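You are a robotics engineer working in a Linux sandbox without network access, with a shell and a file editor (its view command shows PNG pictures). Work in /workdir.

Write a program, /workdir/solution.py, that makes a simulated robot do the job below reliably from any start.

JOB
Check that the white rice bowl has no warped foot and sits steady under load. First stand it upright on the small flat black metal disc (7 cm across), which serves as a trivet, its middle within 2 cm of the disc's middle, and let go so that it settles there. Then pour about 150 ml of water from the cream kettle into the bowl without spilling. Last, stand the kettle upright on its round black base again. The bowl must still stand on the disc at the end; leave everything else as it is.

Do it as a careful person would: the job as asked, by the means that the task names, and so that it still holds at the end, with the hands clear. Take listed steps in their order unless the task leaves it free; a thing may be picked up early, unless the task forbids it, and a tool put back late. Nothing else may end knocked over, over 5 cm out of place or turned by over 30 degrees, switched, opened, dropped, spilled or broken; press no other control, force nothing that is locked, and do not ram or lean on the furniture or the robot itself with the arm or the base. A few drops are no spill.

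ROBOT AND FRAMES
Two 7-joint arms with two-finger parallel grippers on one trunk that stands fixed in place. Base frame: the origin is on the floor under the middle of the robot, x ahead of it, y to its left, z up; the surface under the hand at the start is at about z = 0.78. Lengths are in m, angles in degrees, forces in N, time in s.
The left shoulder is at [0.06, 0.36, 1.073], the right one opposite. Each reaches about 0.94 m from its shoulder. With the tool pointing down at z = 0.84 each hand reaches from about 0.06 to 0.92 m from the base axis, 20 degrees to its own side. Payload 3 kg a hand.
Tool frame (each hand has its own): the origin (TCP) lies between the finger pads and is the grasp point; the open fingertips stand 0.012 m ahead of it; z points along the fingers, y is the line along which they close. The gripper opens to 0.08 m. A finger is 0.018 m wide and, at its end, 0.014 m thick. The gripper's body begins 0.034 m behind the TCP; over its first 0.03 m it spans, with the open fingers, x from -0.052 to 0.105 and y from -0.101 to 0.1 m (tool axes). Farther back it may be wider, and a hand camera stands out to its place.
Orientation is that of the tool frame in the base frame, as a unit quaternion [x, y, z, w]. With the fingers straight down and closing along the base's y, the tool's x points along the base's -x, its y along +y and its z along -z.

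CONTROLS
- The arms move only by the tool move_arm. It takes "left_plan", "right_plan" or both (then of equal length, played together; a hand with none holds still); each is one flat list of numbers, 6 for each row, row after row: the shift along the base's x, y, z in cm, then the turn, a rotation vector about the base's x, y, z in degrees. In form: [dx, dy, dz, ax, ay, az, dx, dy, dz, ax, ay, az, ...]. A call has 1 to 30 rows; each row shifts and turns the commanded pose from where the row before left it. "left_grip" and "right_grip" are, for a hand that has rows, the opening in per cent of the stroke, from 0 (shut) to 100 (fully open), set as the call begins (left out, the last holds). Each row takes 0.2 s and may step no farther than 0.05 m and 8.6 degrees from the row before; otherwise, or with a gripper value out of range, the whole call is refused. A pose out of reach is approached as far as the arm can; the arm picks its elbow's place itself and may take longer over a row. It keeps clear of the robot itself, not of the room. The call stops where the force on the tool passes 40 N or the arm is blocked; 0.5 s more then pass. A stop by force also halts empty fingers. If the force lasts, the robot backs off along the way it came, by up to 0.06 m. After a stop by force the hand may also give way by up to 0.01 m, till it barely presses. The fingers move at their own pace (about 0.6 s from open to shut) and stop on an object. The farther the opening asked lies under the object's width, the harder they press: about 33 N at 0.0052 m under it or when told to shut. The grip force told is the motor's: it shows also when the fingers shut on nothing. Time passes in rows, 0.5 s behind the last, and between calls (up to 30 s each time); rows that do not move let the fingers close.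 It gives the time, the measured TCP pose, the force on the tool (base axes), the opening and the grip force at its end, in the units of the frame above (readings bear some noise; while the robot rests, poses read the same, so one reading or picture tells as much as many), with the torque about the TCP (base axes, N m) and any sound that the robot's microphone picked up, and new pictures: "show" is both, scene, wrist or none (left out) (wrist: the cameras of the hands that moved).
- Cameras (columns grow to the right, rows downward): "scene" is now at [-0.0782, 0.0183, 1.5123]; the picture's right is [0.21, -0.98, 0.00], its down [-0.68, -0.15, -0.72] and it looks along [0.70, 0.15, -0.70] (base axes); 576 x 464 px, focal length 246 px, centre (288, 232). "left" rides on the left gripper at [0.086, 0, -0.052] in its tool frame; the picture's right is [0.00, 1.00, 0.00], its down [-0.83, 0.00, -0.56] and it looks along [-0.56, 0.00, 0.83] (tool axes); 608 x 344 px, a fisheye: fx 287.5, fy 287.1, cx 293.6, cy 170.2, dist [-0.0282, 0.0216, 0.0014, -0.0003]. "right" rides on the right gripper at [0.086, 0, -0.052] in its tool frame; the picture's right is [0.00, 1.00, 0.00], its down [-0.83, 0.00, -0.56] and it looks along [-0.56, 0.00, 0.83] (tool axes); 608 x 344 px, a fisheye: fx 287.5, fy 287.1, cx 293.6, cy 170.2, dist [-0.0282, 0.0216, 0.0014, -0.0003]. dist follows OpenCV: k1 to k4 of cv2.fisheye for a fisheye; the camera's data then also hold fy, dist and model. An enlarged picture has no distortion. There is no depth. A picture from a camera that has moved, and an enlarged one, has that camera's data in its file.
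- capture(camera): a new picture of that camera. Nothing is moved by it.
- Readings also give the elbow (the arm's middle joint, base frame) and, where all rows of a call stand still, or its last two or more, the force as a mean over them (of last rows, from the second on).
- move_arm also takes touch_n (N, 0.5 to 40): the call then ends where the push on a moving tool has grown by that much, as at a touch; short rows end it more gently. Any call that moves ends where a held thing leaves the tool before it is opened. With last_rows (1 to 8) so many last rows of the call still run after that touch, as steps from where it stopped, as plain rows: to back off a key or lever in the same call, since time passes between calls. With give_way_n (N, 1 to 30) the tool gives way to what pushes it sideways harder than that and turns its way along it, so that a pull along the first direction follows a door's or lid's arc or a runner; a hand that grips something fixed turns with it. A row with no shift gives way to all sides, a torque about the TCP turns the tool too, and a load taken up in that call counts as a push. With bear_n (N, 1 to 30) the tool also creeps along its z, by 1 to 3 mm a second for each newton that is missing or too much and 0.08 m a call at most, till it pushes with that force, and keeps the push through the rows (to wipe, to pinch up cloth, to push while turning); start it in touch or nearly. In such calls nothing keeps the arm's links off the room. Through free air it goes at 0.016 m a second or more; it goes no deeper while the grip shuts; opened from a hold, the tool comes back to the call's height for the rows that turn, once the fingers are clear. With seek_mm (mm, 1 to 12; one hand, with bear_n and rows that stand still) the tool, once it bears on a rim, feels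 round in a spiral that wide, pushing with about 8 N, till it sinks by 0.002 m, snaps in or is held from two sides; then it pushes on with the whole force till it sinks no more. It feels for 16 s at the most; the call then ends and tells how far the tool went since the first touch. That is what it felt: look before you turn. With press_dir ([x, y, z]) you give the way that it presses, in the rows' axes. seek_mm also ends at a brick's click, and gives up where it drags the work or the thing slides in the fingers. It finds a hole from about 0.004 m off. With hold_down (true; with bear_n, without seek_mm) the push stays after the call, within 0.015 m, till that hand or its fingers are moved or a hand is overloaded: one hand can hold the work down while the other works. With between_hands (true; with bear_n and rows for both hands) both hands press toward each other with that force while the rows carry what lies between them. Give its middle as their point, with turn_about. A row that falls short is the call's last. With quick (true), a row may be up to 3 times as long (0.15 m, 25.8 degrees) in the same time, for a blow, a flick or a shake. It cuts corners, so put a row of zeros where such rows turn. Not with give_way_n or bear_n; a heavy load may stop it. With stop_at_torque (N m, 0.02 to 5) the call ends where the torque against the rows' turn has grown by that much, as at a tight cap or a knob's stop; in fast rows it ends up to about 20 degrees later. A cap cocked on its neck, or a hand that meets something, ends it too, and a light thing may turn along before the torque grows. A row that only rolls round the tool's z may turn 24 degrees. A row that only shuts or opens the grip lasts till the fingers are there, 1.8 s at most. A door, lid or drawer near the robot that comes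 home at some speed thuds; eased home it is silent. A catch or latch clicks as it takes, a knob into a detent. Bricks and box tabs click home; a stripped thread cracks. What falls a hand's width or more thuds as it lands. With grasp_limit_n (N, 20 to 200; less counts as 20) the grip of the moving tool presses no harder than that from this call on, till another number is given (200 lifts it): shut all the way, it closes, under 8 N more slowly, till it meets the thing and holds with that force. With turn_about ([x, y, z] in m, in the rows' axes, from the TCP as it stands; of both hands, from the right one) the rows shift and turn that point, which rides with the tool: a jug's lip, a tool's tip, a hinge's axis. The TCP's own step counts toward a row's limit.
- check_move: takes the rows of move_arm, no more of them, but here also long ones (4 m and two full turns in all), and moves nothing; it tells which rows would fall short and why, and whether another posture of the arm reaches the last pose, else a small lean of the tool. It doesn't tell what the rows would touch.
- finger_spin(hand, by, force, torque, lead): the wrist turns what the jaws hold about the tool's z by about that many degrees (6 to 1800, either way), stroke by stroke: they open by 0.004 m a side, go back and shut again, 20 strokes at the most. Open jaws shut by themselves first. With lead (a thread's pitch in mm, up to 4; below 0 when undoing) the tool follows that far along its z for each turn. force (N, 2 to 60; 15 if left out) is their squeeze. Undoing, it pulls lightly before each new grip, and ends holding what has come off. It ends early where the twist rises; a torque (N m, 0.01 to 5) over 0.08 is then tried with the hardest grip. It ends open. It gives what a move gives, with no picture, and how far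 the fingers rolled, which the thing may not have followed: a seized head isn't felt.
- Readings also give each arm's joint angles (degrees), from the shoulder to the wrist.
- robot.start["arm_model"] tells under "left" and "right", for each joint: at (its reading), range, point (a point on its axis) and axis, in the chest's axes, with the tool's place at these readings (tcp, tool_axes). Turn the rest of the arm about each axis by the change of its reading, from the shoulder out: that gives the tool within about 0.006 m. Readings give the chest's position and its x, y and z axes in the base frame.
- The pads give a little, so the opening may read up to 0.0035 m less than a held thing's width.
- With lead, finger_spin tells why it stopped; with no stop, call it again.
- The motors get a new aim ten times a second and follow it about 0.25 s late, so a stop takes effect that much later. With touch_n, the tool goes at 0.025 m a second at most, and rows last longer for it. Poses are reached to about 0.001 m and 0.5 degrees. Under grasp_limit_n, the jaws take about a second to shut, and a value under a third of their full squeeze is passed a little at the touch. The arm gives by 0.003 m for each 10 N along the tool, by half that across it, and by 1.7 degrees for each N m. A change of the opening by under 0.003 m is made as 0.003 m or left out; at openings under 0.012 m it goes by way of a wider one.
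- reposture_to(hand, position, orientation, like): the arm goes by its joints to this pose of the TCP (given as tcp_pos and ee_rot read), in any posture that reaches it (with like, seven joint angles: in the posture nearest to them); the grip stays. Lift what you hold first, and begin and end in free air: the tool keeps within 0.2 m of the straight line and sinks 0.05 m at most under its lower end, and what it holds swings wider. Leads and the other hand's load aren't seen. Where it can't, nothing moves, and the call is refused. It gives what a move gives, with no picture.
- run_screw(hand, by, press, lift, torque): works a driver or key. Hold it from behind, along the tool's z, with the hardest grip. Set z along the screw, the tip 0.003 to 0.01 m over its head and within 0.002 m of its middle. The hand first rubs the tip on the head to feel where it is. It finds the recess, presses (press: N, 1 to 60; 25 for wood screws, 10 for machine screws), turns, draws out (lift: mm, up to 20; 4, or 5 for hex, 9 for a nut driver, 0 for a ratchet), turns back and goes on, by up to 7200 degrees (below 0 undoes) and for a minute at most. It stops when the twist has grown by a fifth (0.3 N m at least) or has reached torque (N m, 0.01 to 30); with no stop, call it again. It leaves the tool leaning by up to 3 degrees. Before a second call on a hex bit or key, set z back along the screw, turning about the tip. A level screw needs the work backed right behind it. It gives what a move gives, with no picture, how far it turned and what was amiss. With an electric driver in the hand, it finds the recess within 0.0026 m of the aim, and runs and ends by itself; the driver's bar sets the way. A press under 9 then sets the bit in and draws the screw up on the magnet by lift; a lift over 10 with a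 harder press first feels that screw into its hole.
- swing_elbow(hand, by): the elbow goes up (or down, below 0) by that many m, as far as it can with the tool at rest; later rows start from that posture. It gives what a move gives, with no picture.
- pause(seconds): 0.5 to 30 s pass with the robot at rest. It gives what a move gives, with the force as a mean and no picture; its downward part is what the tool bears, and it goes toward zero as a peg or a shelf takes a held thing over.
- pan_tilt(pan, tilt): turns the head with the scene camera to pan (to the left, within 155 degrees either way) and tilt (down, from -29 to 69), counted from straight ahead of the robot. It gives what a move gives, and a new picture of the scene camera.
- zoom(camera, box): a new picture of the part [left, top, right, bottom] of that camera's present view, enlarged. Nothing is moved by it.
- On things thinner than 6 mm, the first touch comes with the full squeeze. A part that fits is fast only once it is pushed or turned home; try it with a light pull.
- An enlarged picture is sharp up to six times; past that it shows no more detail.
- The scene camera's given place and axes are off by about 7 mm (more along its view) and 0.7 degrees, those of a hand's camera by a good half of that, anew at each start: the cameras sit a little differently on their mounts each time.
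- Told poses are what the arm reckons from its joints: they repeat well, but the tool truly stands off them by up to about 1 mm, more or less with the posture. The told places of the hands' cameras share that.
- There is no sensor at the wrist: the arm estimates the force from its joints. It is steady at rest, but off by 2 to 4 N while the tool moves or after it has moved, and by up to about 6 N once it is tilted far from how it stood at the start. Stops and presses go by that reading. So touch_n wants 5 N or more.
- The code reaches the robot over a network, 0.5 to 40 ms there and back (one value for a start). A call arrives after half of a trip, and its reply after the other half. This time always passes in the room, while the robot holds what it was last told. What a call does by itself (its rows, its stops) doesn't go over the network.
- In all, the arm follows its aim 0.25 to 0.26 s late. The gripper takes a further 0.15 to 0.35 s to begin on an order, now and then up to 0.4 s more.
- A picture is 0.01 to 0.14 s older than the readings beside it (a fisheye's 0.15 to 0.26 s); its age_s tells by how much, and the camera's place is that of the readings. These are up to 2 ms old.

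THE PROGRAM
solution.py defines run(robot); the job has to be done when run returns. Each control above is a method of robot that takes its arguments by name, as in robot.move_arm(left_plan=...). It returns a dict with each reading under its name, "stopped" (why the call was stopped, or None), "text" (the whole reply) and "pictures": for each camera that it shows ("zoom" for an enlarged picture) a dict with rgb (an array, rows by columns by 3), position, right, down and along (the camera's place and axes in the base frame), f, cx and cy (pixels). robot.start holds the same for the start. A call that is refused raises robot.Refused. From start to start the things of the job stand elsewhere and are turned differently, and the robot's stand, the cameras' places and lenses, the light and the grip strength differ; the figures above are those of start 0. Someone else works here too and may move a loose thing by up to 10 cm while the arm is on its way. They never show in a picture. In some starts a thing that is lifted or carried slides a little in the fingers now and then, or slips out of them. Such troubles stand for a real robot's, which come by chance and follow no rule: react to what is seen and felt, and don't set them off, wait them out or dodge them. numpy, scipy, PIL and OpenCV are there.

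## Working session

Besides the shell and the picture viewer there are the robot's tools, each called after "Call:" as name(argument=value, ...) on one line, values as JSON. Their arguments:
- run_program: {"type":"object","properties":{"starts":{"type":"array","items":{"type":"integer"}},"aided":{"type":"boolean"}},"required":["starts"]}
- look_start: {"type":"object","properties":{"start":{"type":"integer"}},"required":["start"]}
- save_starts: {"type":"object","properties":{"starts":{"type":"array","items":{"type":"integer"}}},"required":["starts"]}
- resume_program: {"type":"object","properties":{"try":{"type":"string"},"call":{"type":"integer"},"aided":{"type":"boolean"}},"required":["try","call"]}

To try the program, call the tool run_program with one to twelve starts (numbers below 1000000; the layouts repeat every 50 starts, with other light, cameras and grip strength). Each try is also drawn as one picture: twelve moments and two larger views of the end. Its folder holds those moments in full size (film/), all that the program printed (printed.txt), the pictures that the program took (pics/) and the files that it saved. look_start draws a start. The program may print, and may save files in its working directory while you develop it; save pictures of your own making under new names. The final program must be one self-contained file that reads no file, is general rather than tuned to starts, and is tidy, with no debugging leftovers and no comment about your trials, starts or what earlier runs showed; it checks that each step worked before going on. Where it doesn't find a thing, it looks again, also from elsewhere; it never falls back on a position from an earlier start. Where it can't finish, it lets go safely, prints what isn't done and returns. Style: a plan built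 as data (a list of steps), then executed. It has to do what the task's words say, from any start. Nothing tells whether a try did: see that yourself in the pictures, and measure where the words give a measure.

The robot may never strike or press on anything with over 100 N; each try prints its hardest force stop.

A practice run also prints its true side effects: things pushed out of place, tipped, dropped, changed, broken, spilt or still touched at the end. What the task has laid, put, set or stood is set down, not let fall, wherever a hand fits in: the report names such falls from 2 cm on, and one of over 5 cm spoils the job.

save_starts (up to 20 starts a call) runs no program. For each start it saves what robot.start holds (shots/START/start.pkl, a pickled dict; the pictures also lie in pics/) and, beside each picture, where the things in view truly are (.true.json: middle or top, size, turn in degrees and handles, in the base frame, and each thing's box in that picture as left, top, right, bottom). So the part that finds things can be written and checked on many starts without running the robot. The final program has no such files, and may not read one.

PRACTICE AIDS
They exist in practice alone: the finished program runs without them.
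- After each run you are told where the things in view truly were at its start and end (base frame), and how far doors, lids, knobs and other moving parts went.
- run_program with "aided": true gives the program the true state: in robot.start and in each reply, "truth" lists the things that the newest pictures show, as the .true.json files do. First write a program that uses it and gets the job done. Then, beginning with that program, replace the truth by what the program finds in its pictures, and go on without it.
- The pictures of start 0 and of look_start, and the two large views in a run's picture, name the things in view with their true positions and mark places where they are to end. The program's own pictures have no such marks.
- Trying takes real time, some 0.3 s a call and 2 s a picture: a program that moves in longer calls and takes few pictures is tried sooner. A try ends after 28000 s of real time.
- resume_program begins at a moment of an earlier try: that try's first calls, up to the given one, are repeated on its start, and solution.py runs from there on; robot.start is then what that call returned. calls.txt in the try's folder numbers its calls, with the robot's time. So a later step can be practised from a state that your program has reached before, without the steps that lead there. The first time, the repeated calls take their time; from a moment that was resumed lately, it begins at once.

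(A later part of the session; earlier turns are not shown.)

```bash
cd /workdir && cat -n src/g_job.py
```

```text
     1	# ---------------------------------------------------------------- the job
     2	
     3	HEAD_POSES = [(5, 45), (25, 50), (-15, 50), (5, 62)]
     4	LONGEST_STROKE = 38
     5	LAST_DIP = 106
     6	# Where to stop pouring for 150 ml: a pool looks smaller while it first fills, and larger while it is topped up.
     7	FIRST_LEVEL, LAST_LEVEL = 135, 163
     8	LEAST_ML = 138
     9	ATTEMPTS = 12
    10	
    11	
    12	class Job:
    13	    """The steps of the job. Each checks its own result and raises Trouble if it is not there."""
    14	
    15	    def __init__(self, robot):
    16	        self.rig = Rig(robot)
    17	        self.scene = SimpleNamespace()  # where the things were last seen
    18	        self.hand = self.way = None     # the working hand, and its way with the bowl or the kettle
    19	        self.trail = []                 # that hand's poses since it left its home pose
    20	        self.load, self.mark = None, 0  # what it holds, and how long the trail was when it took that
    21	        self.hang = None                # the pose of the held kettle in the tool frame
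    22	        self.tilts = []                 # the kettle's tilt at each pose of the trail
    23	        self.dry_dip = 0                # no water runs till the hand dips this far
    24	        self.covered = False            # whether the bowl has been let go over the disc
    25	        self.placed = False             # whether it stands well on it
    26	        self.water = 0.0                # the ml in it
    27	        self.seated = True              # whether the kettle stands well on its base
    28	
    29	    # ------------------------------------------------------------ there and back
    30	
    31	    def go(self, *poses, **options):
    32	        for pose in poses:
    33	            self.trail.append(self.rig.pose(self.hand))
    34	            self.rig.move(self.hand, pose, **options)
    35	
    36	    def feel_for(self, pose, name):
    37	        self.trail.append(self.rig.pose(self.hand))
    38	        touched = self.rig.move(self.hand, pose, step=0.01, touch_n=8)
    39	        if touched and np.linalg.norm(self.rig.pose(self.hand)[0] - pose[0]) > 0.006:
    40	            raise Trouble(f"the hand touched something on its way to the {name}")
    41	
    42	    def go_back(self, mark=0, **options):
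    43	        """Retraces the trail down to a mark, leaving out poses that the arm cannot take again."""
    44	        while back := self.trail[mark:]:
    45	            try:
    46	                with suppress(OutOfReach):
    47	                    self.rig.move(self.hand, *back[::-1], **options)
    48	            finally:
    49	                here = self.rig.pose(self.hand)
    50	                del self.trail[mark + np.argmax([unlike(here, pose) for pose in back] <= np.min(
    51	                    [unlike(here, pose) for pose in back]) + 0.003):]
    52	
    53	    def let_go(self):
    54	        """Sets down what the hand holds, where it came from, and takes the hand home."""
    55	        if self.load == "kettle":
    56	            self.lower_kettle()
    57	        elif self.load == "bowl":
    58	            if self.rig.opening(self.hand) > 0.002:
    59	                self.go_back(self.mark, step=0.02, turn=4)
    60	                self.lower_bowl(raised(self.rig.pose(self.hand), -CARRY_HEIGHT - 0.005))
    61	            self.release_bowl()
    62	        else:
    63	            self.rig.grip(self.hand, 60)
    64	        self.go_back()
    65	
    66	    # ------------------------------------------------------------ looking round
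    67	
    68	    def clear_view(self):
    69	        for hand in HANDS:
    70	            p, home = self.rig.pose(hand)[0], home_pose(hand)
    71	            if apart(p, home[0]) > 0.02:
    72	                self.rig.move(hand, (np.array([0.38, p[1], home[0][2]]), home[1]), home, step=0.04)
    73	
    74	    def survey(self):
    75	        """Finds the things with the head, which turns elsewhere while one of them is missing."""
    76	        rig, scene = self.rig, self.scene
    77	        for pan, down in HEAD_POSES:
    78	            rig.turn_head(pan, down)
    79	            view = Overview(rig.head)
    80	            self.placed = self.placed and self.bowl_stands()
    81	            if not self.placed:
    82	                disc = self.find(view, "disc", TABLE)
    83	                bowl = self.find(view, "bowl", TABLE + (0 if disc else DISC_HEIGHT), tip=12 * self.covered)
    84	                if not bowl or not (disc or self.covered):
    85	                    continue
    86	                scene.bowl, scene.disc = bowl[0], at_height((disc or bowl)[0], TABLE)
    87	            kettle = self.find(view, "kettle", SEAT, yaws=range(0, 360, 60), turn=35)
    88	            if kettle:
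    89	                self.note_kettle(kettle)
    90	                scene.urn, scene.clutter, scene.eye = next(view.candidates("urn")), view.clutter(), rig.head.eye
    91	                return
    92	        raise Trouble("the bowl, the disc or the kettle is not to be seen")
    93	
    94	    def find(self, view, name, z, **freedom):
    95	        """The pose of a thing at the first likely place that a close look bears out."""
    96	        for place in view.candidates(name):
    97	            with suppress(Trouble):
    98	                return self.rig.spot(name, at_height(place, z), 0.04, **freedom)
    99	        return None
   100	
   101	    def bowl_stands(self):
   102	        """Whether the head still sees the bowl where it was stood on the disc."""
   103	        with suppress(Trouble):
   104	            return apart(self.rig.spot("bowl", self.scene.bowl, 0.02, tip=10)[0], self.scene.bowl) < 0.012
   105	        return False
   106	
   107	    def bowl_picture(self):
   108	        return self.rig.zoom(self.scene.bowl + 0.04 * UP, 0.1)
   109	
   110	    def bowl_by_head(self, reach):
   111	        """The pose of the bowl on the disc, with its distance from its size."""
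   112	        return locate("bowl", self.bowl_picture(), self.scene.bowl, reach, depth=HEAD_DEPTH, tip=10)
   113	
   114	    def note_kettle(self, pose):
   115	        self.scene.kettle, self.scene.spout = pose[0], bearing(pose[1][:, 0])
   116	
   117	    def look_at_kettle(self, reach, turn):
   118	        """Finds the standing kettle anew with the hand's camera, and returns the picture."""
   119	        picture = self.rig.look(self.hand)
   120	        self.note_kettle(locate("kettle", picture, self.scene.kettle, reach, 0.6, yaw=self.scene.spout, turn=turn))
   121	        return picture
   122	
   123	    # ------------------------------------------------------------ the bowl
   124	
   125	    def pick_bowl(self):
   126	        rig, scene = self.rig, self.scene
   127	        choices = [{"hand": hand, "roll": roll} for hand in HANDS for roll in (90, -90)]
   128	        way = self.way = best_way(rig, scene, bowl_route, choices, BOWL_BOUNDS)
   129	        hand = self.hand = way.hand
   130	        pinch = pinch_pose(scene.bowl, way.yaw, way.roll)
   131	        wall = pinch[0] - scene.bowl
   132	        self.go(raised(pinch, 0.2), backed(pinch, 0.11), grip=50)
   133	        error = locate("bowl", rig.look(hand), scene.bowl, 0.06, tip=12 * self.covered)[0] - scene.bowl
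   134	        self.go(backed(pinch_pose(scene.bowl + error, way.yaw, way.roll), 0.045))
   135	        foot, axes = locate("bowl", rig.look(hand), scene.bowl + error, 0.015, depth=0.015, tip=12)
   136	        rig.true_head(at_height(error, 0))
   137	        scene.bowl, scene.disc = foot + axes @ wall - wall, scene.disc + at_height(error, 0)
   138	        self.feel_for(pinch_pose(scene.bowl, way.yaw, way.roll), "bowl")
   139	        if not 0.002 < rig.grip(hand, 0) < 0.012:
   140	            raise Trouble("the fingers missed the bowl's wall")
   141	        self.load, self.mark = "bowl", len(self.trail)
   142	        rig.move(hand, raised(rig.pose(hand), CARRY_HEIGHT), step=0.01)
   143	
   144	    def place_bowl(self):
   145	        rig, scene, hand = self.rig, self.scene, self.hand
   146	        self.go(*bowl_route(scene, self.way)["carry"].poses, step=0.02, turn=4)
   147	        picture = rig.look(hand)
   148	        scene.disc = locate("disc", picture, scene.disc, 0.06, visible=0.7)[0]
   149	        self.go(self.over_disc(picture), step=0.012, turn=3)
   150	        over = self.over_disc(rig.look(hand))
   151	        self.go(over, step=0.012, turn=3)
   152	        self.covered = True
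   153	        height = self.lower_bowl(raised(over, -CARRY_HEIGHT))
   154	        self.release_bowl()
   155	        scene.bowl, axes = locate("bowl", rig.look(hand), scene.disc + DISC_HEIGHT * UP, 0.025, depth=0.02, tip=15)
   156	        if apart(scene.bowl, scene.disc) > 0.012 or tilt(axes) > 10 or height < 0.006:
   157	            raise Trouble("the bowl does not stand well on the disc")
   158	        self.go_back()
   159	        rig.true_head(scene.bowl - self.bowl_by_head(0.03)[0])
   160	        self.placed = True
   161	
   162	    def over_disc(self, picture):
   163	        """The tool's pose that holds the bowl level over the disc, however it hangs in the fingers."""
   164	        p, R = self.rig.pose(self.hand)
   165	        if self.rig.opening(self.hand) < 0.002:
   166	            raise Trouble("the bowl has slipped out of the fingers")
   167	        foot, axes = held_bowl(picture, (p, R), self.way.roll)
   168	        level = swing(axes[:, 2], UP)
   169	        return at_height(self.scene.disc, TABLE + CARRY_HEIGHT) + level @ (p - foot), level @ R
   170	
   171	    def lower_bowl(self, down):
   172	        """Lowers the bowl till it bears on something. Tells how far above the aim that was."""
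   173	        self.rig.move(self.hand, down, step=0.003, touch_n=5)
   174	        return self.rig.pose(self.hand)[0][2] - down[0][2]
   175	
   176	    def release_bowl(self):
   177	        rig, hand = self.rig, self.hand
   178	        there = rig.pose(hand)
   179	        rig.grip(hand, 40)
   180	        self.load = None
   181	        self.trail[1:] = [raised(there, 0.2)]
   182	        rig.move(hand, backed(there, 0.04), step=0.012)
   183	        rig.move(hand, backed(there, 0.11))
   184	
   185	    def check_bowl(self):
   186	        if not self.placed:
   187	            raise Trouble("the bowl has left its place on the disc")
   188	
   189	    # ------------------------------------------------------------ turning the kettle
   190	
   191	    def turning_price(self, way):
   192	        """What it costs to turn the kettle, on its base and in the air."""
   193	        twist = np.abs(wrap(way.spout - self.scene.spout)) * (1 if self.seated else 100)
   194	        return 0.001 * (twist + np.abs(way.wait_yaw - way.spout) + np.abs(way.last_turn))
   195	
   196	    def plan_pouring(self):
   197	        self.way = best_way(self.rig, self.scene, kettle_route, [{"hand": hand} for hand in HANDS],
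   198	                            {"spout": (-60, 60), **KETTLE_BOUNDS}, (160, 12), self.turning_price)
   199	
   200	    def next_stroke(self):
   201	        """How far to turn the kettle next; 0 once it stands as planned."""
   202	        left = wrap(self.way.spout - self.scene.spout)
   203	        return np.sign(left) * min(abs(left) + 1, LONGEST_STROKE) if abs(left) > 3 and self.seated else 0
   204	
   205	    def turn_kettle(self):
   206	        """The knob may slip in the fingers, so the hand looks at the kettle after each stroke."""
   207	        scene = self.scene
   208	        for _ in range(10):
   209	            if not self.next_stroke():
   210	                return
   211	            choices = [{"hand": hand, "by": self.next_stroke()} for hand in HANDS]
   212	            way = best_way(self.rig, scene, twist_route, choices, TWIST_BOUNDS)
   213	            self.hand = way.hand
   214	            self.go(stroke_route(scene, way, scene.spout)["approach"].poses[0], grip=60)
   215	            self.look_at_kettle(0.04, 15)
   216	            for _ in range(4):
   217	                way.by = self.next_stroke()
   218	                if way.by:
   219	                    self.stroke(way)
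   220	            self.go_back()
   221	        raise Trouble("the kettle does not turn on its base")
   222	
   223	    def stroke(self, way):
   224	        rig, scene, hand = self.rig, self.scene, self.hand
   225	        self.go(stroke_route(scene, way, scene.spout)["approach"].poses[-1])
   226	        self.look_at_kettle(0.012, 0)
   227	        legs = stroke_route(scene, way, scene.spout)
   228	        knob, *arc = legs["turn"].poses
   229	        self.feel_for(knob, "lid's knob")
   230	        if not 0.015 < rig.grip(hand, 0) < 0.03:
   231	            raise Trouble("the fingers missed the lid's knob")
   232	        self.trail[1:] = legs["leave"].poses[::-1]
   233	        rig.move(hand, *arc, turn=4)
   234	        rig.grip(hand, 60)
   235	        self.go_back(1)
   236	        scene.spout += way.by / 2
   237	        self.look_at_kettle(0.015, abs(way.by) / 2 + 8)
   238	
   239	    # ------------------------------------------------------------ pouring
   240	
   241	    def plan_again(self):
   242	        """Fits the way to the kettle as it now stands, and looks at bowl and base while nothing hides them."""
   243	        self.check_bowl()
   244	        rig, scene = self.rig, self.scene
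   245	        self.way = best_way(rig, scene, kettle_route, [{"hand": self.way.hand, "spout": scene.spout}],
   246	                            KETTLE_BOUNDS, (120, 8), self.turning_price, guess=self.way)
   247	        scene.bowl_by_head, scene.base_by_head = self.bowl_by_head(0.015), rig.spot("base", scene.kettle, 0.03)[0]
   248	
   249	    def lift_kettle(self):
   250	        rig, scene = self.rig, self.scene
   251	        hand = self.hand = self.way.hand
   252	        self.go(*kettle_route(scene, self.way)["approach"].poses, grip=70)
   253	        self.look_at_kettle(0.04, 15)
   254	        self.go(backed(hook_pose(scene.kettle, scene.spout), HOOK_BACK))
   255	        scene.base = locate("base", self.look_at_kettle(0.012, 6), scene.kettle, 0.03, visible=0.6)[0]
   256	        self.way.spout = scene.spout
   257	        self.feel_for(hook_pose(scene.kettle, scene.spout), "handle")
   258	        rig.grip(hand, 0, grasp_limit_n=20, give_way_n=6)
   259	        if rig.grip(hand, 0, grasp_limit_n=200) > 0.004:
   260	            raise Trouble("the fingers did not shut behind the handle")
   261	        self.load, self.mark, self.seated = "kettle", len(self.trail), False
   262	        wedged = rig.pose(hand)[0], tool_axes(scene.spout, -WEDGED)
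   263	        rig.move(hand, wedged, raised(wedged, 0.04), step=0.006, turn=1.5)
   264	        self.look_at_load()
   265	        if (rig.pose(hand)[0] + rig.pose(hand)[1] @ self.hang[0])[2] < SEAT + 0.02:
   266	            raise Trouble("the kettle has slid in the hand")
   267	        rig.move(hand, kettle_route(scene, self.way)["lift"].poses[-1], step=0.02, turn=3)
   268	
   269	    def look_at_load(self, quick=False):
   270	        self.hang = held_kettle(self.rig.look(self.hand), self.rig.pose(self.hand), quick)
   271	
   272	    def kettle_axes(self):
   273	        return self.rig.pose(self.hand)[1] @ self.hang[1]
   274	
   275	    def carry_kettle(self):
   276	        self.go(*kettle_route(self.scene, self.way)["carry"].poses, step=0.02, turn=3)
   277	        self.look_at_load()
   278	        self.tip(35, step=0.02, turn=3)
   279	        self.tip(46, step=0.015, turn=2)
   280	        foot, axes = self.scene.bowl_by_head
   281	        match = fit(self.bowl_picture(), bowl_model, lambda dx, dy: (foot + vectors(dx, dy, 0.0), axes), [0.002] * 2)
   282	        accepted("bowl", match, 0.7)
   283	
   284	    def tip(self, dip, **pace):
   285	        """Tips the hand with the kettle's lip over the bowl, and sees how the kettle hangs then."""
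   286	        rig, hand = self.rig, self.hand
   287	        del self.tilts[len(self.trail):]
   288	        self.tilts += [tilt(self.kettle_axes())] * (len(self.trail) + 1 - len(self.tilts))
   289	        self.go(pour_pose(self.scene.bowl, self.way.wait_yaw + self.way.last_turn, dip, self.hang),
   290	                show="wrist", **pace)
   291	        self.hang = held_kettle(rig.picture(hand), rig.pose(hand), quick=True)
   292	
   293	    def gauge(self):
   294	        return water_in(self.bowl_picture(), self.scene.bowl_by_head)
   295	
   296	    def pour(self):
   297	        """Pours, tips back, measures the still pool, and tops it up if it is short."""
   298	        self.dry_dip = min(self.dry_dip, 70)
   299	        for _ in range(4):
   300	            self.pour_to(np.clip(self.water + 45, FIRST_LEVEL, LAST_LEVEL))
   301	            dry = np.flatnonzero(np.array(self.tilts) < tilt(self.kettle_axes()) - 5)
   302	            self.go_back(max([self.mark + 2, *dry]), step=0.02, turn=3.5)
   303	            self.rig.rest(0.5)
   304	            self.look_at_load(quick=True)
   305	            self.water = self.gauge()
   306	            if self.water >= LEAST_ML:
   307	                return
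   308	        raise Trouble(f"only {self.water:.0f} ml are in the bowl")
   309	
   310	    def pour_to(self, level):
   311	        """Tips the kettle on whenever the water runs too slowly, till the pool is about to reach the level."""
   312	        rig, hand = self.rig, self.hand
   313	        flow, settled = 0, True
   314	        for _ in range(120):
   315	            dip, missing, then = dip_of(rig.pose(hand)[1]), level - self.water, rig.readings["t"]
   316	            if flow >= missing or dip > LAST_DIP:
   317	                break
   318	            if flow > missing / 6 or not settled:
   319	                settled = True
   320	                rig.rest(0.5)
   321	            else:
   322	                settled = self.water == 0 or dip < self.dry_dip - 3
   323	                self.tip(dip + np.clip(max(self.dry_dip - dip, missing / 45), 0.8, 3), step=0.01, turn=1.5)
   324	            lapse = rig.readings["t"] - then
   325	            water = self.gauge() or self.water + flow * lapse
   326	            flow, self.water = (flow + (water - self.water) / lapse) / 2, water
   327	        self.dry_dip = dip - 2
   328	
   329	    # ------------------------------------------------------------ putting the kettle back
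   330	
   331	    def return_kettle(self):
   332	        rig, scene = self.rig, self.scene
   333	        if len(self.trail) > self.mark + 1:
   334	            self.go_back(self.mark + 1, step=0.02, turn=3.5)
   335	            with suppress(Trouble):
   336	                shift = rig.spot("base", scene.base_by_head, 0.11)[0] - scene.base_by_head
   337	                if np.linalg.norm(shift) > 0.004:
   338	                    scene.base = scene.base + shift
   339	        self.lower_kettle()
   340	        scene.kettle = scene.base
   341	        picture = self.look_at_kettle(0.02, 8)
   342	        if apart(scene.kettle, locate("base", picture, scene.base, 0.02, visible=0.6)[0]) > 0.008:
   343	            raise Trouble("the kettle does not stand well on its base")
   344	        self.seated = True
   345	        self.go_back()
   346	
   347	    def lower_kettle(self):
   348	        """Stands the held kettle on its base, lets go and backs off."""
   349	        rig, hand, scene = self.rig, self.hand, self.scene
   350	        self.go_back(self.mark, step=0.02, turn=3)
   351	        for height, pace in ((0.02, {"step": 0.012}), (-0.015, {"step": 0.003, "touch_n": 12})):
   352	            self.look_at_load()
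   353	            R = swing(self.kettle_axes()[:, 2], UP) @ rig.pose(hand)[1]
   354	            p = scene.base + height * UP - R @ self.hang[0]
   355	            rig.move(hand, (at_height(p, max(p[2], rig.pose(hand)[0][2] - 0.05)), R), (p, R), turn=2, **pace)
   356	        hook = rig.pose(hand)[0], tool_axes(scene.spout, 0)
   357	        rig.move(hand, hook, turn=1.5)
   358	        rig.grip(hand, 70)
   359	        self.load = None
   360	        del self.trail[self.mark - 1:]
   361	        rig.move(hand, backed(hook, HOOK_BACK), step=0.012)
   362	
   363	
   364	# ---------------------------------------------------------------- the plan
   365	
   366	def always(job):
   367	    return True
   368	
   369	
   370	def hand_out(job):
   371	    return bool(job.trail)
   372	
   373	
   374	def bowl_astray(job):
   375	    return not job.placed
   376	
   377	
   378	def water_short(job):
   379	    return job.water < LEAST_ML
   380	
   381	
   382	def kettle_astray(job):
   383	    return not job.seated
   384	
   385	
   386	def kettle_wanted(job):
   387	    return water_short(job) or kettle_astray(job)
   388	
   389	
   390	LET_GO = ("let go and take the hand back", Job.let_go, hand_out)
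   391	PLAN = [  # what is to be done, how, and when it is still needed
   392	    LET_GO,
   393	    ("clear the view of the counter", Job.clear_view, always),
   394	    ("find the things", Job.survey, bowl_astray),
   395	    ("pick up the bowl", Job.pick_bowl, bowl_astray),
   396	    ("stand the bowl on the disc", Job.place_bowl, bowl_astray),
   397	    ("look at the things again", Job.survey, always),
   398	    ("check that the bowl stands on the disc", Job.check_bowl, always),
   399	    ("choose a hand and a way for the kettle", Job.plan_pouring, kettle_wanted),
   400	    ("turn the kettle's handle toward that hand", Job.turn_kettle, kettle_wanted),
   401	    ("look at the turned kettle", Job.survey, kettle_wanted),
   402	    ("fit the way to the turned kettle", Job.plan_again, kettle_wanted),
   403	    ("lift the kettle", Job.lift_kettle, kettle_wanted),
   404	    ("carry the kettle to the bowl", Job.carry_kettle, water_short),
   405	    ("pour 150 ml into the bowl", Job.pour, water_short),
   406	    ("stand the kettle on its base", Job.return_kettle, kettle_astray),
   407	    ("look at the result", Job.survey, always),
   408	    ("check that the bowl still stands on the disc", Job.check_bowl, always),
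   409	]
   410	GOALS = [("standing the bowl on the disc", bowl_astray), ("pouring 150 ml into the bowl", water_short),
   411	         ("standing the kettle on its base", kettle_astray), ("taking the hand clear", hand_out)]
   412	
   413	
   414	def carry_out(job, plan):
   415	    """Runs the steps that are still needed. Tells whether all of them worked."""
   416	    for name, step, needed in plan:
   417	        try:
   418	            if needed(job):
   419	                step(job)
   420	        except (Trouble, job.rig.robot.Refused) as trouble:
   421	            print(f"Could not {name}: {trouble}.")
   422	            return False
   423	    return True
   424	
   425	
   426	def run(robot):
   427	    job = Job(robot)
   428	    if any(carry_out(job, PLAN) for _ in range(ATTEMPTS)):
   429	        print(f"Done: the bowl stands on the disc with about {job.water:.0f} ml, the kettle on its base.")
   430	    else:
   431	        carry_out(job, [LET_GO])
   432	        print("Not done:", "; ".join(goal for goal, missed in GOALS if missed(job)) or "the last check")
```

```bash
cd /workdir && cat dev/shim.py dev/s2.py dev/ed.py; cat src_v1/f_routes.py
```

```text
# ---- development shim: logs pictures, fits and truth
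import pickle, sys, time
class Spy:
    def __init__(s, robot): s.r=robot; s.n=0; s.start=robot.start; s.Refused=robot.Refused; s.T={}; s.last=robot.start; s.log=[]; s.job=None; s.free={'rice bowl':1,'kettle':1}; s.note(robot.start)
    def note(s, rep):
        if 'left_tcp_pos' in rep: s.last=rep
        if s.job and s.job.load: s.free[{'bowl':'rice bowl','kettle':'kettle'}[s.job.load]]=0
        for t in rep.get('truth') or []:
            if 'centre' not in t or t['name']=='mug': continue
            n=t['name']; old=s.T.get(n)
            if old and n in ('rice bowl','burner cap','kettle base','sponge') and s.free.get(n,1) and np.linalg.norm(np.subtract(t['centre'],old['centre']))>0.006:
                print('MOVED',n,old['centre'],t['centre'],'call',s.n,'t',s.last['t'],np.round([np.linalg.norm(np.subtract(s.last[h+'_tcp_pos'],t['centre'])) for h in HANDS],2))
            if n=='rice bowl' and s.job and s.job.load!='bowl': s.free[n]=1
            s.T[n]=t
    def __getattr__(s, name):
        def call(**k):
            rep=getattr(s.r,name)(**k); s.n+=1
            s.note(rep)
            if rep.get('sound'): print('SOUND',s.n,rep['sound'])
            if rep.get('stopped') and 'as was asked' not in rep['stopped']: print('STOP',s.n,rep['stopped'])
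            if name=='move_arm' and 'out of reach' in rep['text']: print('SHORT',s.n,[l[:200] for l in rep['text'].split('\n') if 'out of reach' in l],[rep[h+'_joint angles'] for h in HANDS if h+'_plan' in k])
            if k.get('touch_n')==12: print('seat',rep['stopped'] and 'touch',[rep[h+'_ft_force'][2] for h in HANDS if h+'_plan' in k],end='; ')
            return rep
        return call
def record(tag,pic,**k):
    if not hasattr(pic,'rec'): pic.rec=dict(pic.data); pic.rec['rgb']=np.asarray(pic.data['rgb'])
    f=sys._getframe(2); names=[]
    while f: names.append(f.f_code.co_name); f=f.f_back
    line='/'.join(n for n in names[::-1] if hasattr(Job,n))
    SPY.log.append(dict(tag=tag,line=line,pic=pic.rec,eye=pic.eye,axes=pic.axes,T=dict(SPY.T),call=SPY.n,rd={k:v for k,v in SPY.last.items() if k not in('pictures','truth','text','arm_model')},**k))
_fit=fit
def fit(picture,model,pose,spans,*a):
    r=_fit(picture,model,pose,spans,*a)
    if model is not pads_model: record(model.__name__[:-6],picture,result=r,guess=pose(*np.zeros(len(spans))),spans=list(spans))
    return r
_water=water_in
def water_in(picture,bowl):
    v=None
    try: v=_water(picture,bowl); return v
    finally: record('water',picture,result=v,guess=bowl)
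_best=best_route
def best_route(rig,scene,route,*a,**k):
    r=_best(rig,scene,route,*a,**k); NOTES.append((SPY.n,route.__name__,r[0],np.round(r[1:],2).tolist())); return r
NOTES=[]
_init=Job.__init__
def _new(self,robot): _init(self,robot); SPY.job=self
Job.__init__=_new
def _timed(name,step):
    def f(job):
        NOTES.append((SPY.n,step.__name__,SPY.last['t']))
        if step.__name__==globals().get('STOP_AT'): raise SystemExit
        return step(job)
    return f
PLAN=[(n,_timed(n,s),w) for n,s,w in PLAN]
_run=run
def run(robot):
    global SPY
    SPY=Spy(robot)
    try: _run(SPY)
    except SystemExit: pass
    finally:
        pickle.dump(dict(log=SPY.log,notes=NOTES,T=SPY.T,start={k:v for k,v in robot.start.items()}),open('log.pkl','wb')); print('end t',SPY.last['t'],'calls',SPY.n)
exec(open('/workdir/dev/an.py').read())
for pat in sys.argv[1:]:
    E=fits(pat)
    for run in sorted({e['run'] for e in E}):
        R=[e for e in E if e['run']==run]; G=log(run); T=R[-1]['T']; out=run
        if T:
            b,d,k,kb=(T.get(n) for n in('rice bowl','burner cap','kettle','kettle base'))
            foot=np.array(k['handles'][0])-0.125*heading(k['yaw'])
            out+=' bowl %.0fmm/%d° kettle %smm/%d° z%.3f'%(1000*apart(b['centre'],d['centre']),b['tilt'],'%.0f'%(1000*apart(foot,kb['centre'])) if kb else '?',k['tilt'],k['centre'][2])
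        W=[e for e in R if e['tag']=='water']
        st=[i for i,e in enumerate(W) if 'pour_to' not in e['line']]
        f=lambda e:'None' if e['result'] is None else '%.0f'%e['result']
        def dp(e):
            h=min(HANDS,key=lambda h:e['rd'][h+'_tcp_pos'][2]); return dip_of(tool(e['rd'],h)[1])
        on=next((e for e in W if e['result']),None)
        if on: out+=' onset d%.0f/%s'%(dp(on),on['T']['kettle']['tilt'] if T else '')
        out+=' '+' ; '.join('%s d%.0f => %s'%(','.join(f(e) for e in W[max(i-4,0):i]),dp(W[i-1]),f(W[i])) for i in st)
        out+=' | '+' '.join(n[1][0]+':'+n[2][0]+('%.0f'%n[3][0] if n[1][0]!='b' else '') for n in G['notes'] if len(n)==4)
        kq=[e['q'] for e in R if 'pour_to' in e['line'] and 'q' in e]
        if kq: out+=' kq%.2f'%min(kq)
        print(out)
        for e in R:
            if 'q' in e and e['hand'] and 'pour_to' not in e['line'] and (np.abs(e['err']).max()>0.007 or e['q']<0.25): print('   ',show(e))
            if 'q' in e and not e['hand'] and 'find' not in e['line'] and e['q']<0.4: print('   ',show(e))
def sub(f,a,b):
    f='/workdir/'+f; s=open(f).read(); assert a in s,(f,a); open(f,'w').write(s.replace(a,b,1))
def between(f,a,b,new):
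    f='/workdir/'+f; s=open(f).read(); i=s.index(a); j=s.index(b,i) if b else len(s); open(f,'w').write(s[:i]+new+s[j:])
A,B,C,D,E,F,G='src/a_geometry.py src/b_arm.py src/c_camera.py src/d_things.py src/e_rig.py src/f_routes.py src/g_job.py'.split()
# ---------------------------------------------------------------- routes
# A route is a list of legs (poses, shape of the hand and its load, obstacles). Its free
# parameters are chosen by simulating the arm along it.

CARRY_HEIGHT = 0.03
HOOK_BACK = 0.075
LONGEST_STROKE = 38


def kettle_obstacles(foot):
    return [post(foot, 0.135, SEAT + 0.175), post(foot, 0.06, SEAT + 0.2)]


def bowl_obstacle(foot):
    return post(foot, BOWL_RADIUS, foot[2] + BOWL_HEIGHT)


def sight(place, eye, first):
    """The head's line of sight to a place, as an obstacle that begins some way from it."""
    view = unit(eye - place)
    return cluster(rods((place + first * view, place + 0.7 * view, 0.025, 14)))


def bowl_route(scene, hand, roll, yaw, last_yaw, detour):
    pinch = pinch_pose(scene.bowl, yaw, roll)
    lifted = pinch_pose(at_height(scene.bowl, TABLE + CARRY_HEIGHT), yaw, roll)
    over, R = pinch_pose(at_height(scene.disc, TABLE + CARRY_HEIGHT), last_yaw, roll)
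    beside = over - 0.06 * R[..., 0]            # from here the camera sees the disc past the bowl
    midway = (lifted[0] + beside) / 2 + np.cross(UP, beside - lifted[0]) * np.asarray(detour)[..., None]
    around = [COUNTER, scene.clutter, *kettle_obstacles(scene.kettle)]
    return [([raised(pinch, 0.2)], OPEN_HAND, around),
            ([pinch], PALM, around),
            ([lifted, (midway, tool_axes((yaw + last_yaw) / 2, PINCH_DIP, roll)), (beside, R)], bowl_in_hand(roll), around),
            ([(over, R)], bowl_in_hand(roll), around),
            ([raised((over, R), 0.2), home_pose(hand)], OPEN_HAND, around)]


BOWL_BOUNDS = [(-75, 75), (-100, 100), (-0.4, 0.4)]


def stroke_route(scene, spout, by, yaw, dip):
    """Turns the kettle on its base by the lid's knob, lifting a little to ease its foot."""
    over = at_height(scene.kettle, SEAT + KNOB_HEIGHT + 0.15) - 0.14 * heading(yaw), tool_axes(yaw, 82, 180)
    arc = [raised(knob_pose(scene.kettle, spout + by * s, yaw + by * (s - 0.5), dip), 0.003 * (s > 0))
           for s in np.linspace(0, 1, 4)]
    around = [COUNTER, scene.clutter]
    return [([over, backed(arc[0], 0.05)], OPEN_HAND, around),
            (arc, PALM, around + kettle_obstacles(scene.kettle)),
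            ([backed(arc[-1], 0.05), over], OPEN_HAND, around)]


def twist_route(scene, hand, by, yaw, dip):
    """Three strokes in a row."""
    legs = [leg for k in range(3) for leg in stroke_route(scene, scene.spout + k * by, by, yaw, dip)]
    return legs + [([home_pose(hand)], *legs[-1][1:])]


TWIST_BOUNDS = [(-70, 70), (50, 88)]


def kettle_route(scene, hand, spout, x, y, z, yaw, dip, wait_x, wait_y, wait_z, wait_yaw, last_turn):
    hook = hook_pose(scene.kettle, spout)
    ready, wedged = backed(hook, HOOK_BACK), (hook[0], tool_axes(spout, -WEDGED))
    waiting = vectors(wait_x, wait_y, wait_z), tool_axes(wait_yaw, 20)
    pouring = [pour_pose(scene.bowl, wait_yaw + last_turn, d, usual_hang(d)) for d in (35, 55, 70, 82, 94, 101)]
    around = [COUNTER, scene.clutter, bowl_obstacle(scene.bowl)]
    watched = around[:2] + [sight(scene.bowl + 0.04 * UP, scene.eye, 0.2)]
    return [([(vectors(x, y, z), tool_axes(yaw, dip)), raised(ready, 0.15)], OPEN_HAND,
             around + kettle_obstacles(scene.kettle)),
            ([ready, hook, wedged], PALM, around),
            ([raised(wedged, 0.04), backed(raised(hook, 0.1), 0.04)], PALM, around),
            ([waiting], kettle_in_hand(0), around),
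            ([waiting], kettle_in_hand(0), [sight(scene.kettle, scene.eye, 0.05)]),
            (pouring[:1], kettle_in_hand(0), around),
            (pouring[1:2], kettle_in_hand(0), watched),
            (pouring[2:4], kettle_in_hand(75), watched),
            (pouring[4:], kettle_in_hand(94), watched)]


KETTLE_BOUNDS = [(-60, 60), (0.3, 0.65), (-0.4, 0.4), (1.1, 1.35), (-100, 100), (20, 70),
                 (0.36, 0.72), (-0.4, 0.45), (1.05, 1.3), (-100, 100), (-100, 100)]


def best_route(rig, scene, route, choices, bounds, effort=(40, 3), price=lambda *arguments: 0, guess=None):
    """Tries each choice (a hand and fixed arguments), and again while no route has room to spare.
    Returns the arguments of the best route that the arm can follow."""
    found = []
    for least_margin in (0.01, 0.005, 0, -0.01):
        for hand, *fixed in choices:
            other = HANDS[hand == "left"]
            room = KEEP_OUT + [post(scene.urn, 0.16, TABLE + 0.44), *rig.arms[other].obstacles(rig.posture(other))]

            def rate(*free):
                trial = Trial(rig.arms[hand], rig.posture(hand), len(free[0]))
                for poses, shape, obstacles in route(scene, hand, *fixed, *free):
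                    trial.through(poses, shape, room + obstacles)
                return -trial.cost - price(*fixed, *free), trial.margin

            free = search(lambda *x: rate(*x)[0], bounds, *effort, guess)[0]
            arguments = (hand, *fixed, *free)
            if rig.reaches(hand, [pose for leg in route(scene, *arguments) for pose in leg[0]]):
                found.append((*np.ravel(rate(*free[:, None])), arguments))
        if found and max(found)[1] > least_margin:
            return max(found)[2]
    raise Trouble("no free route for either arm")
```

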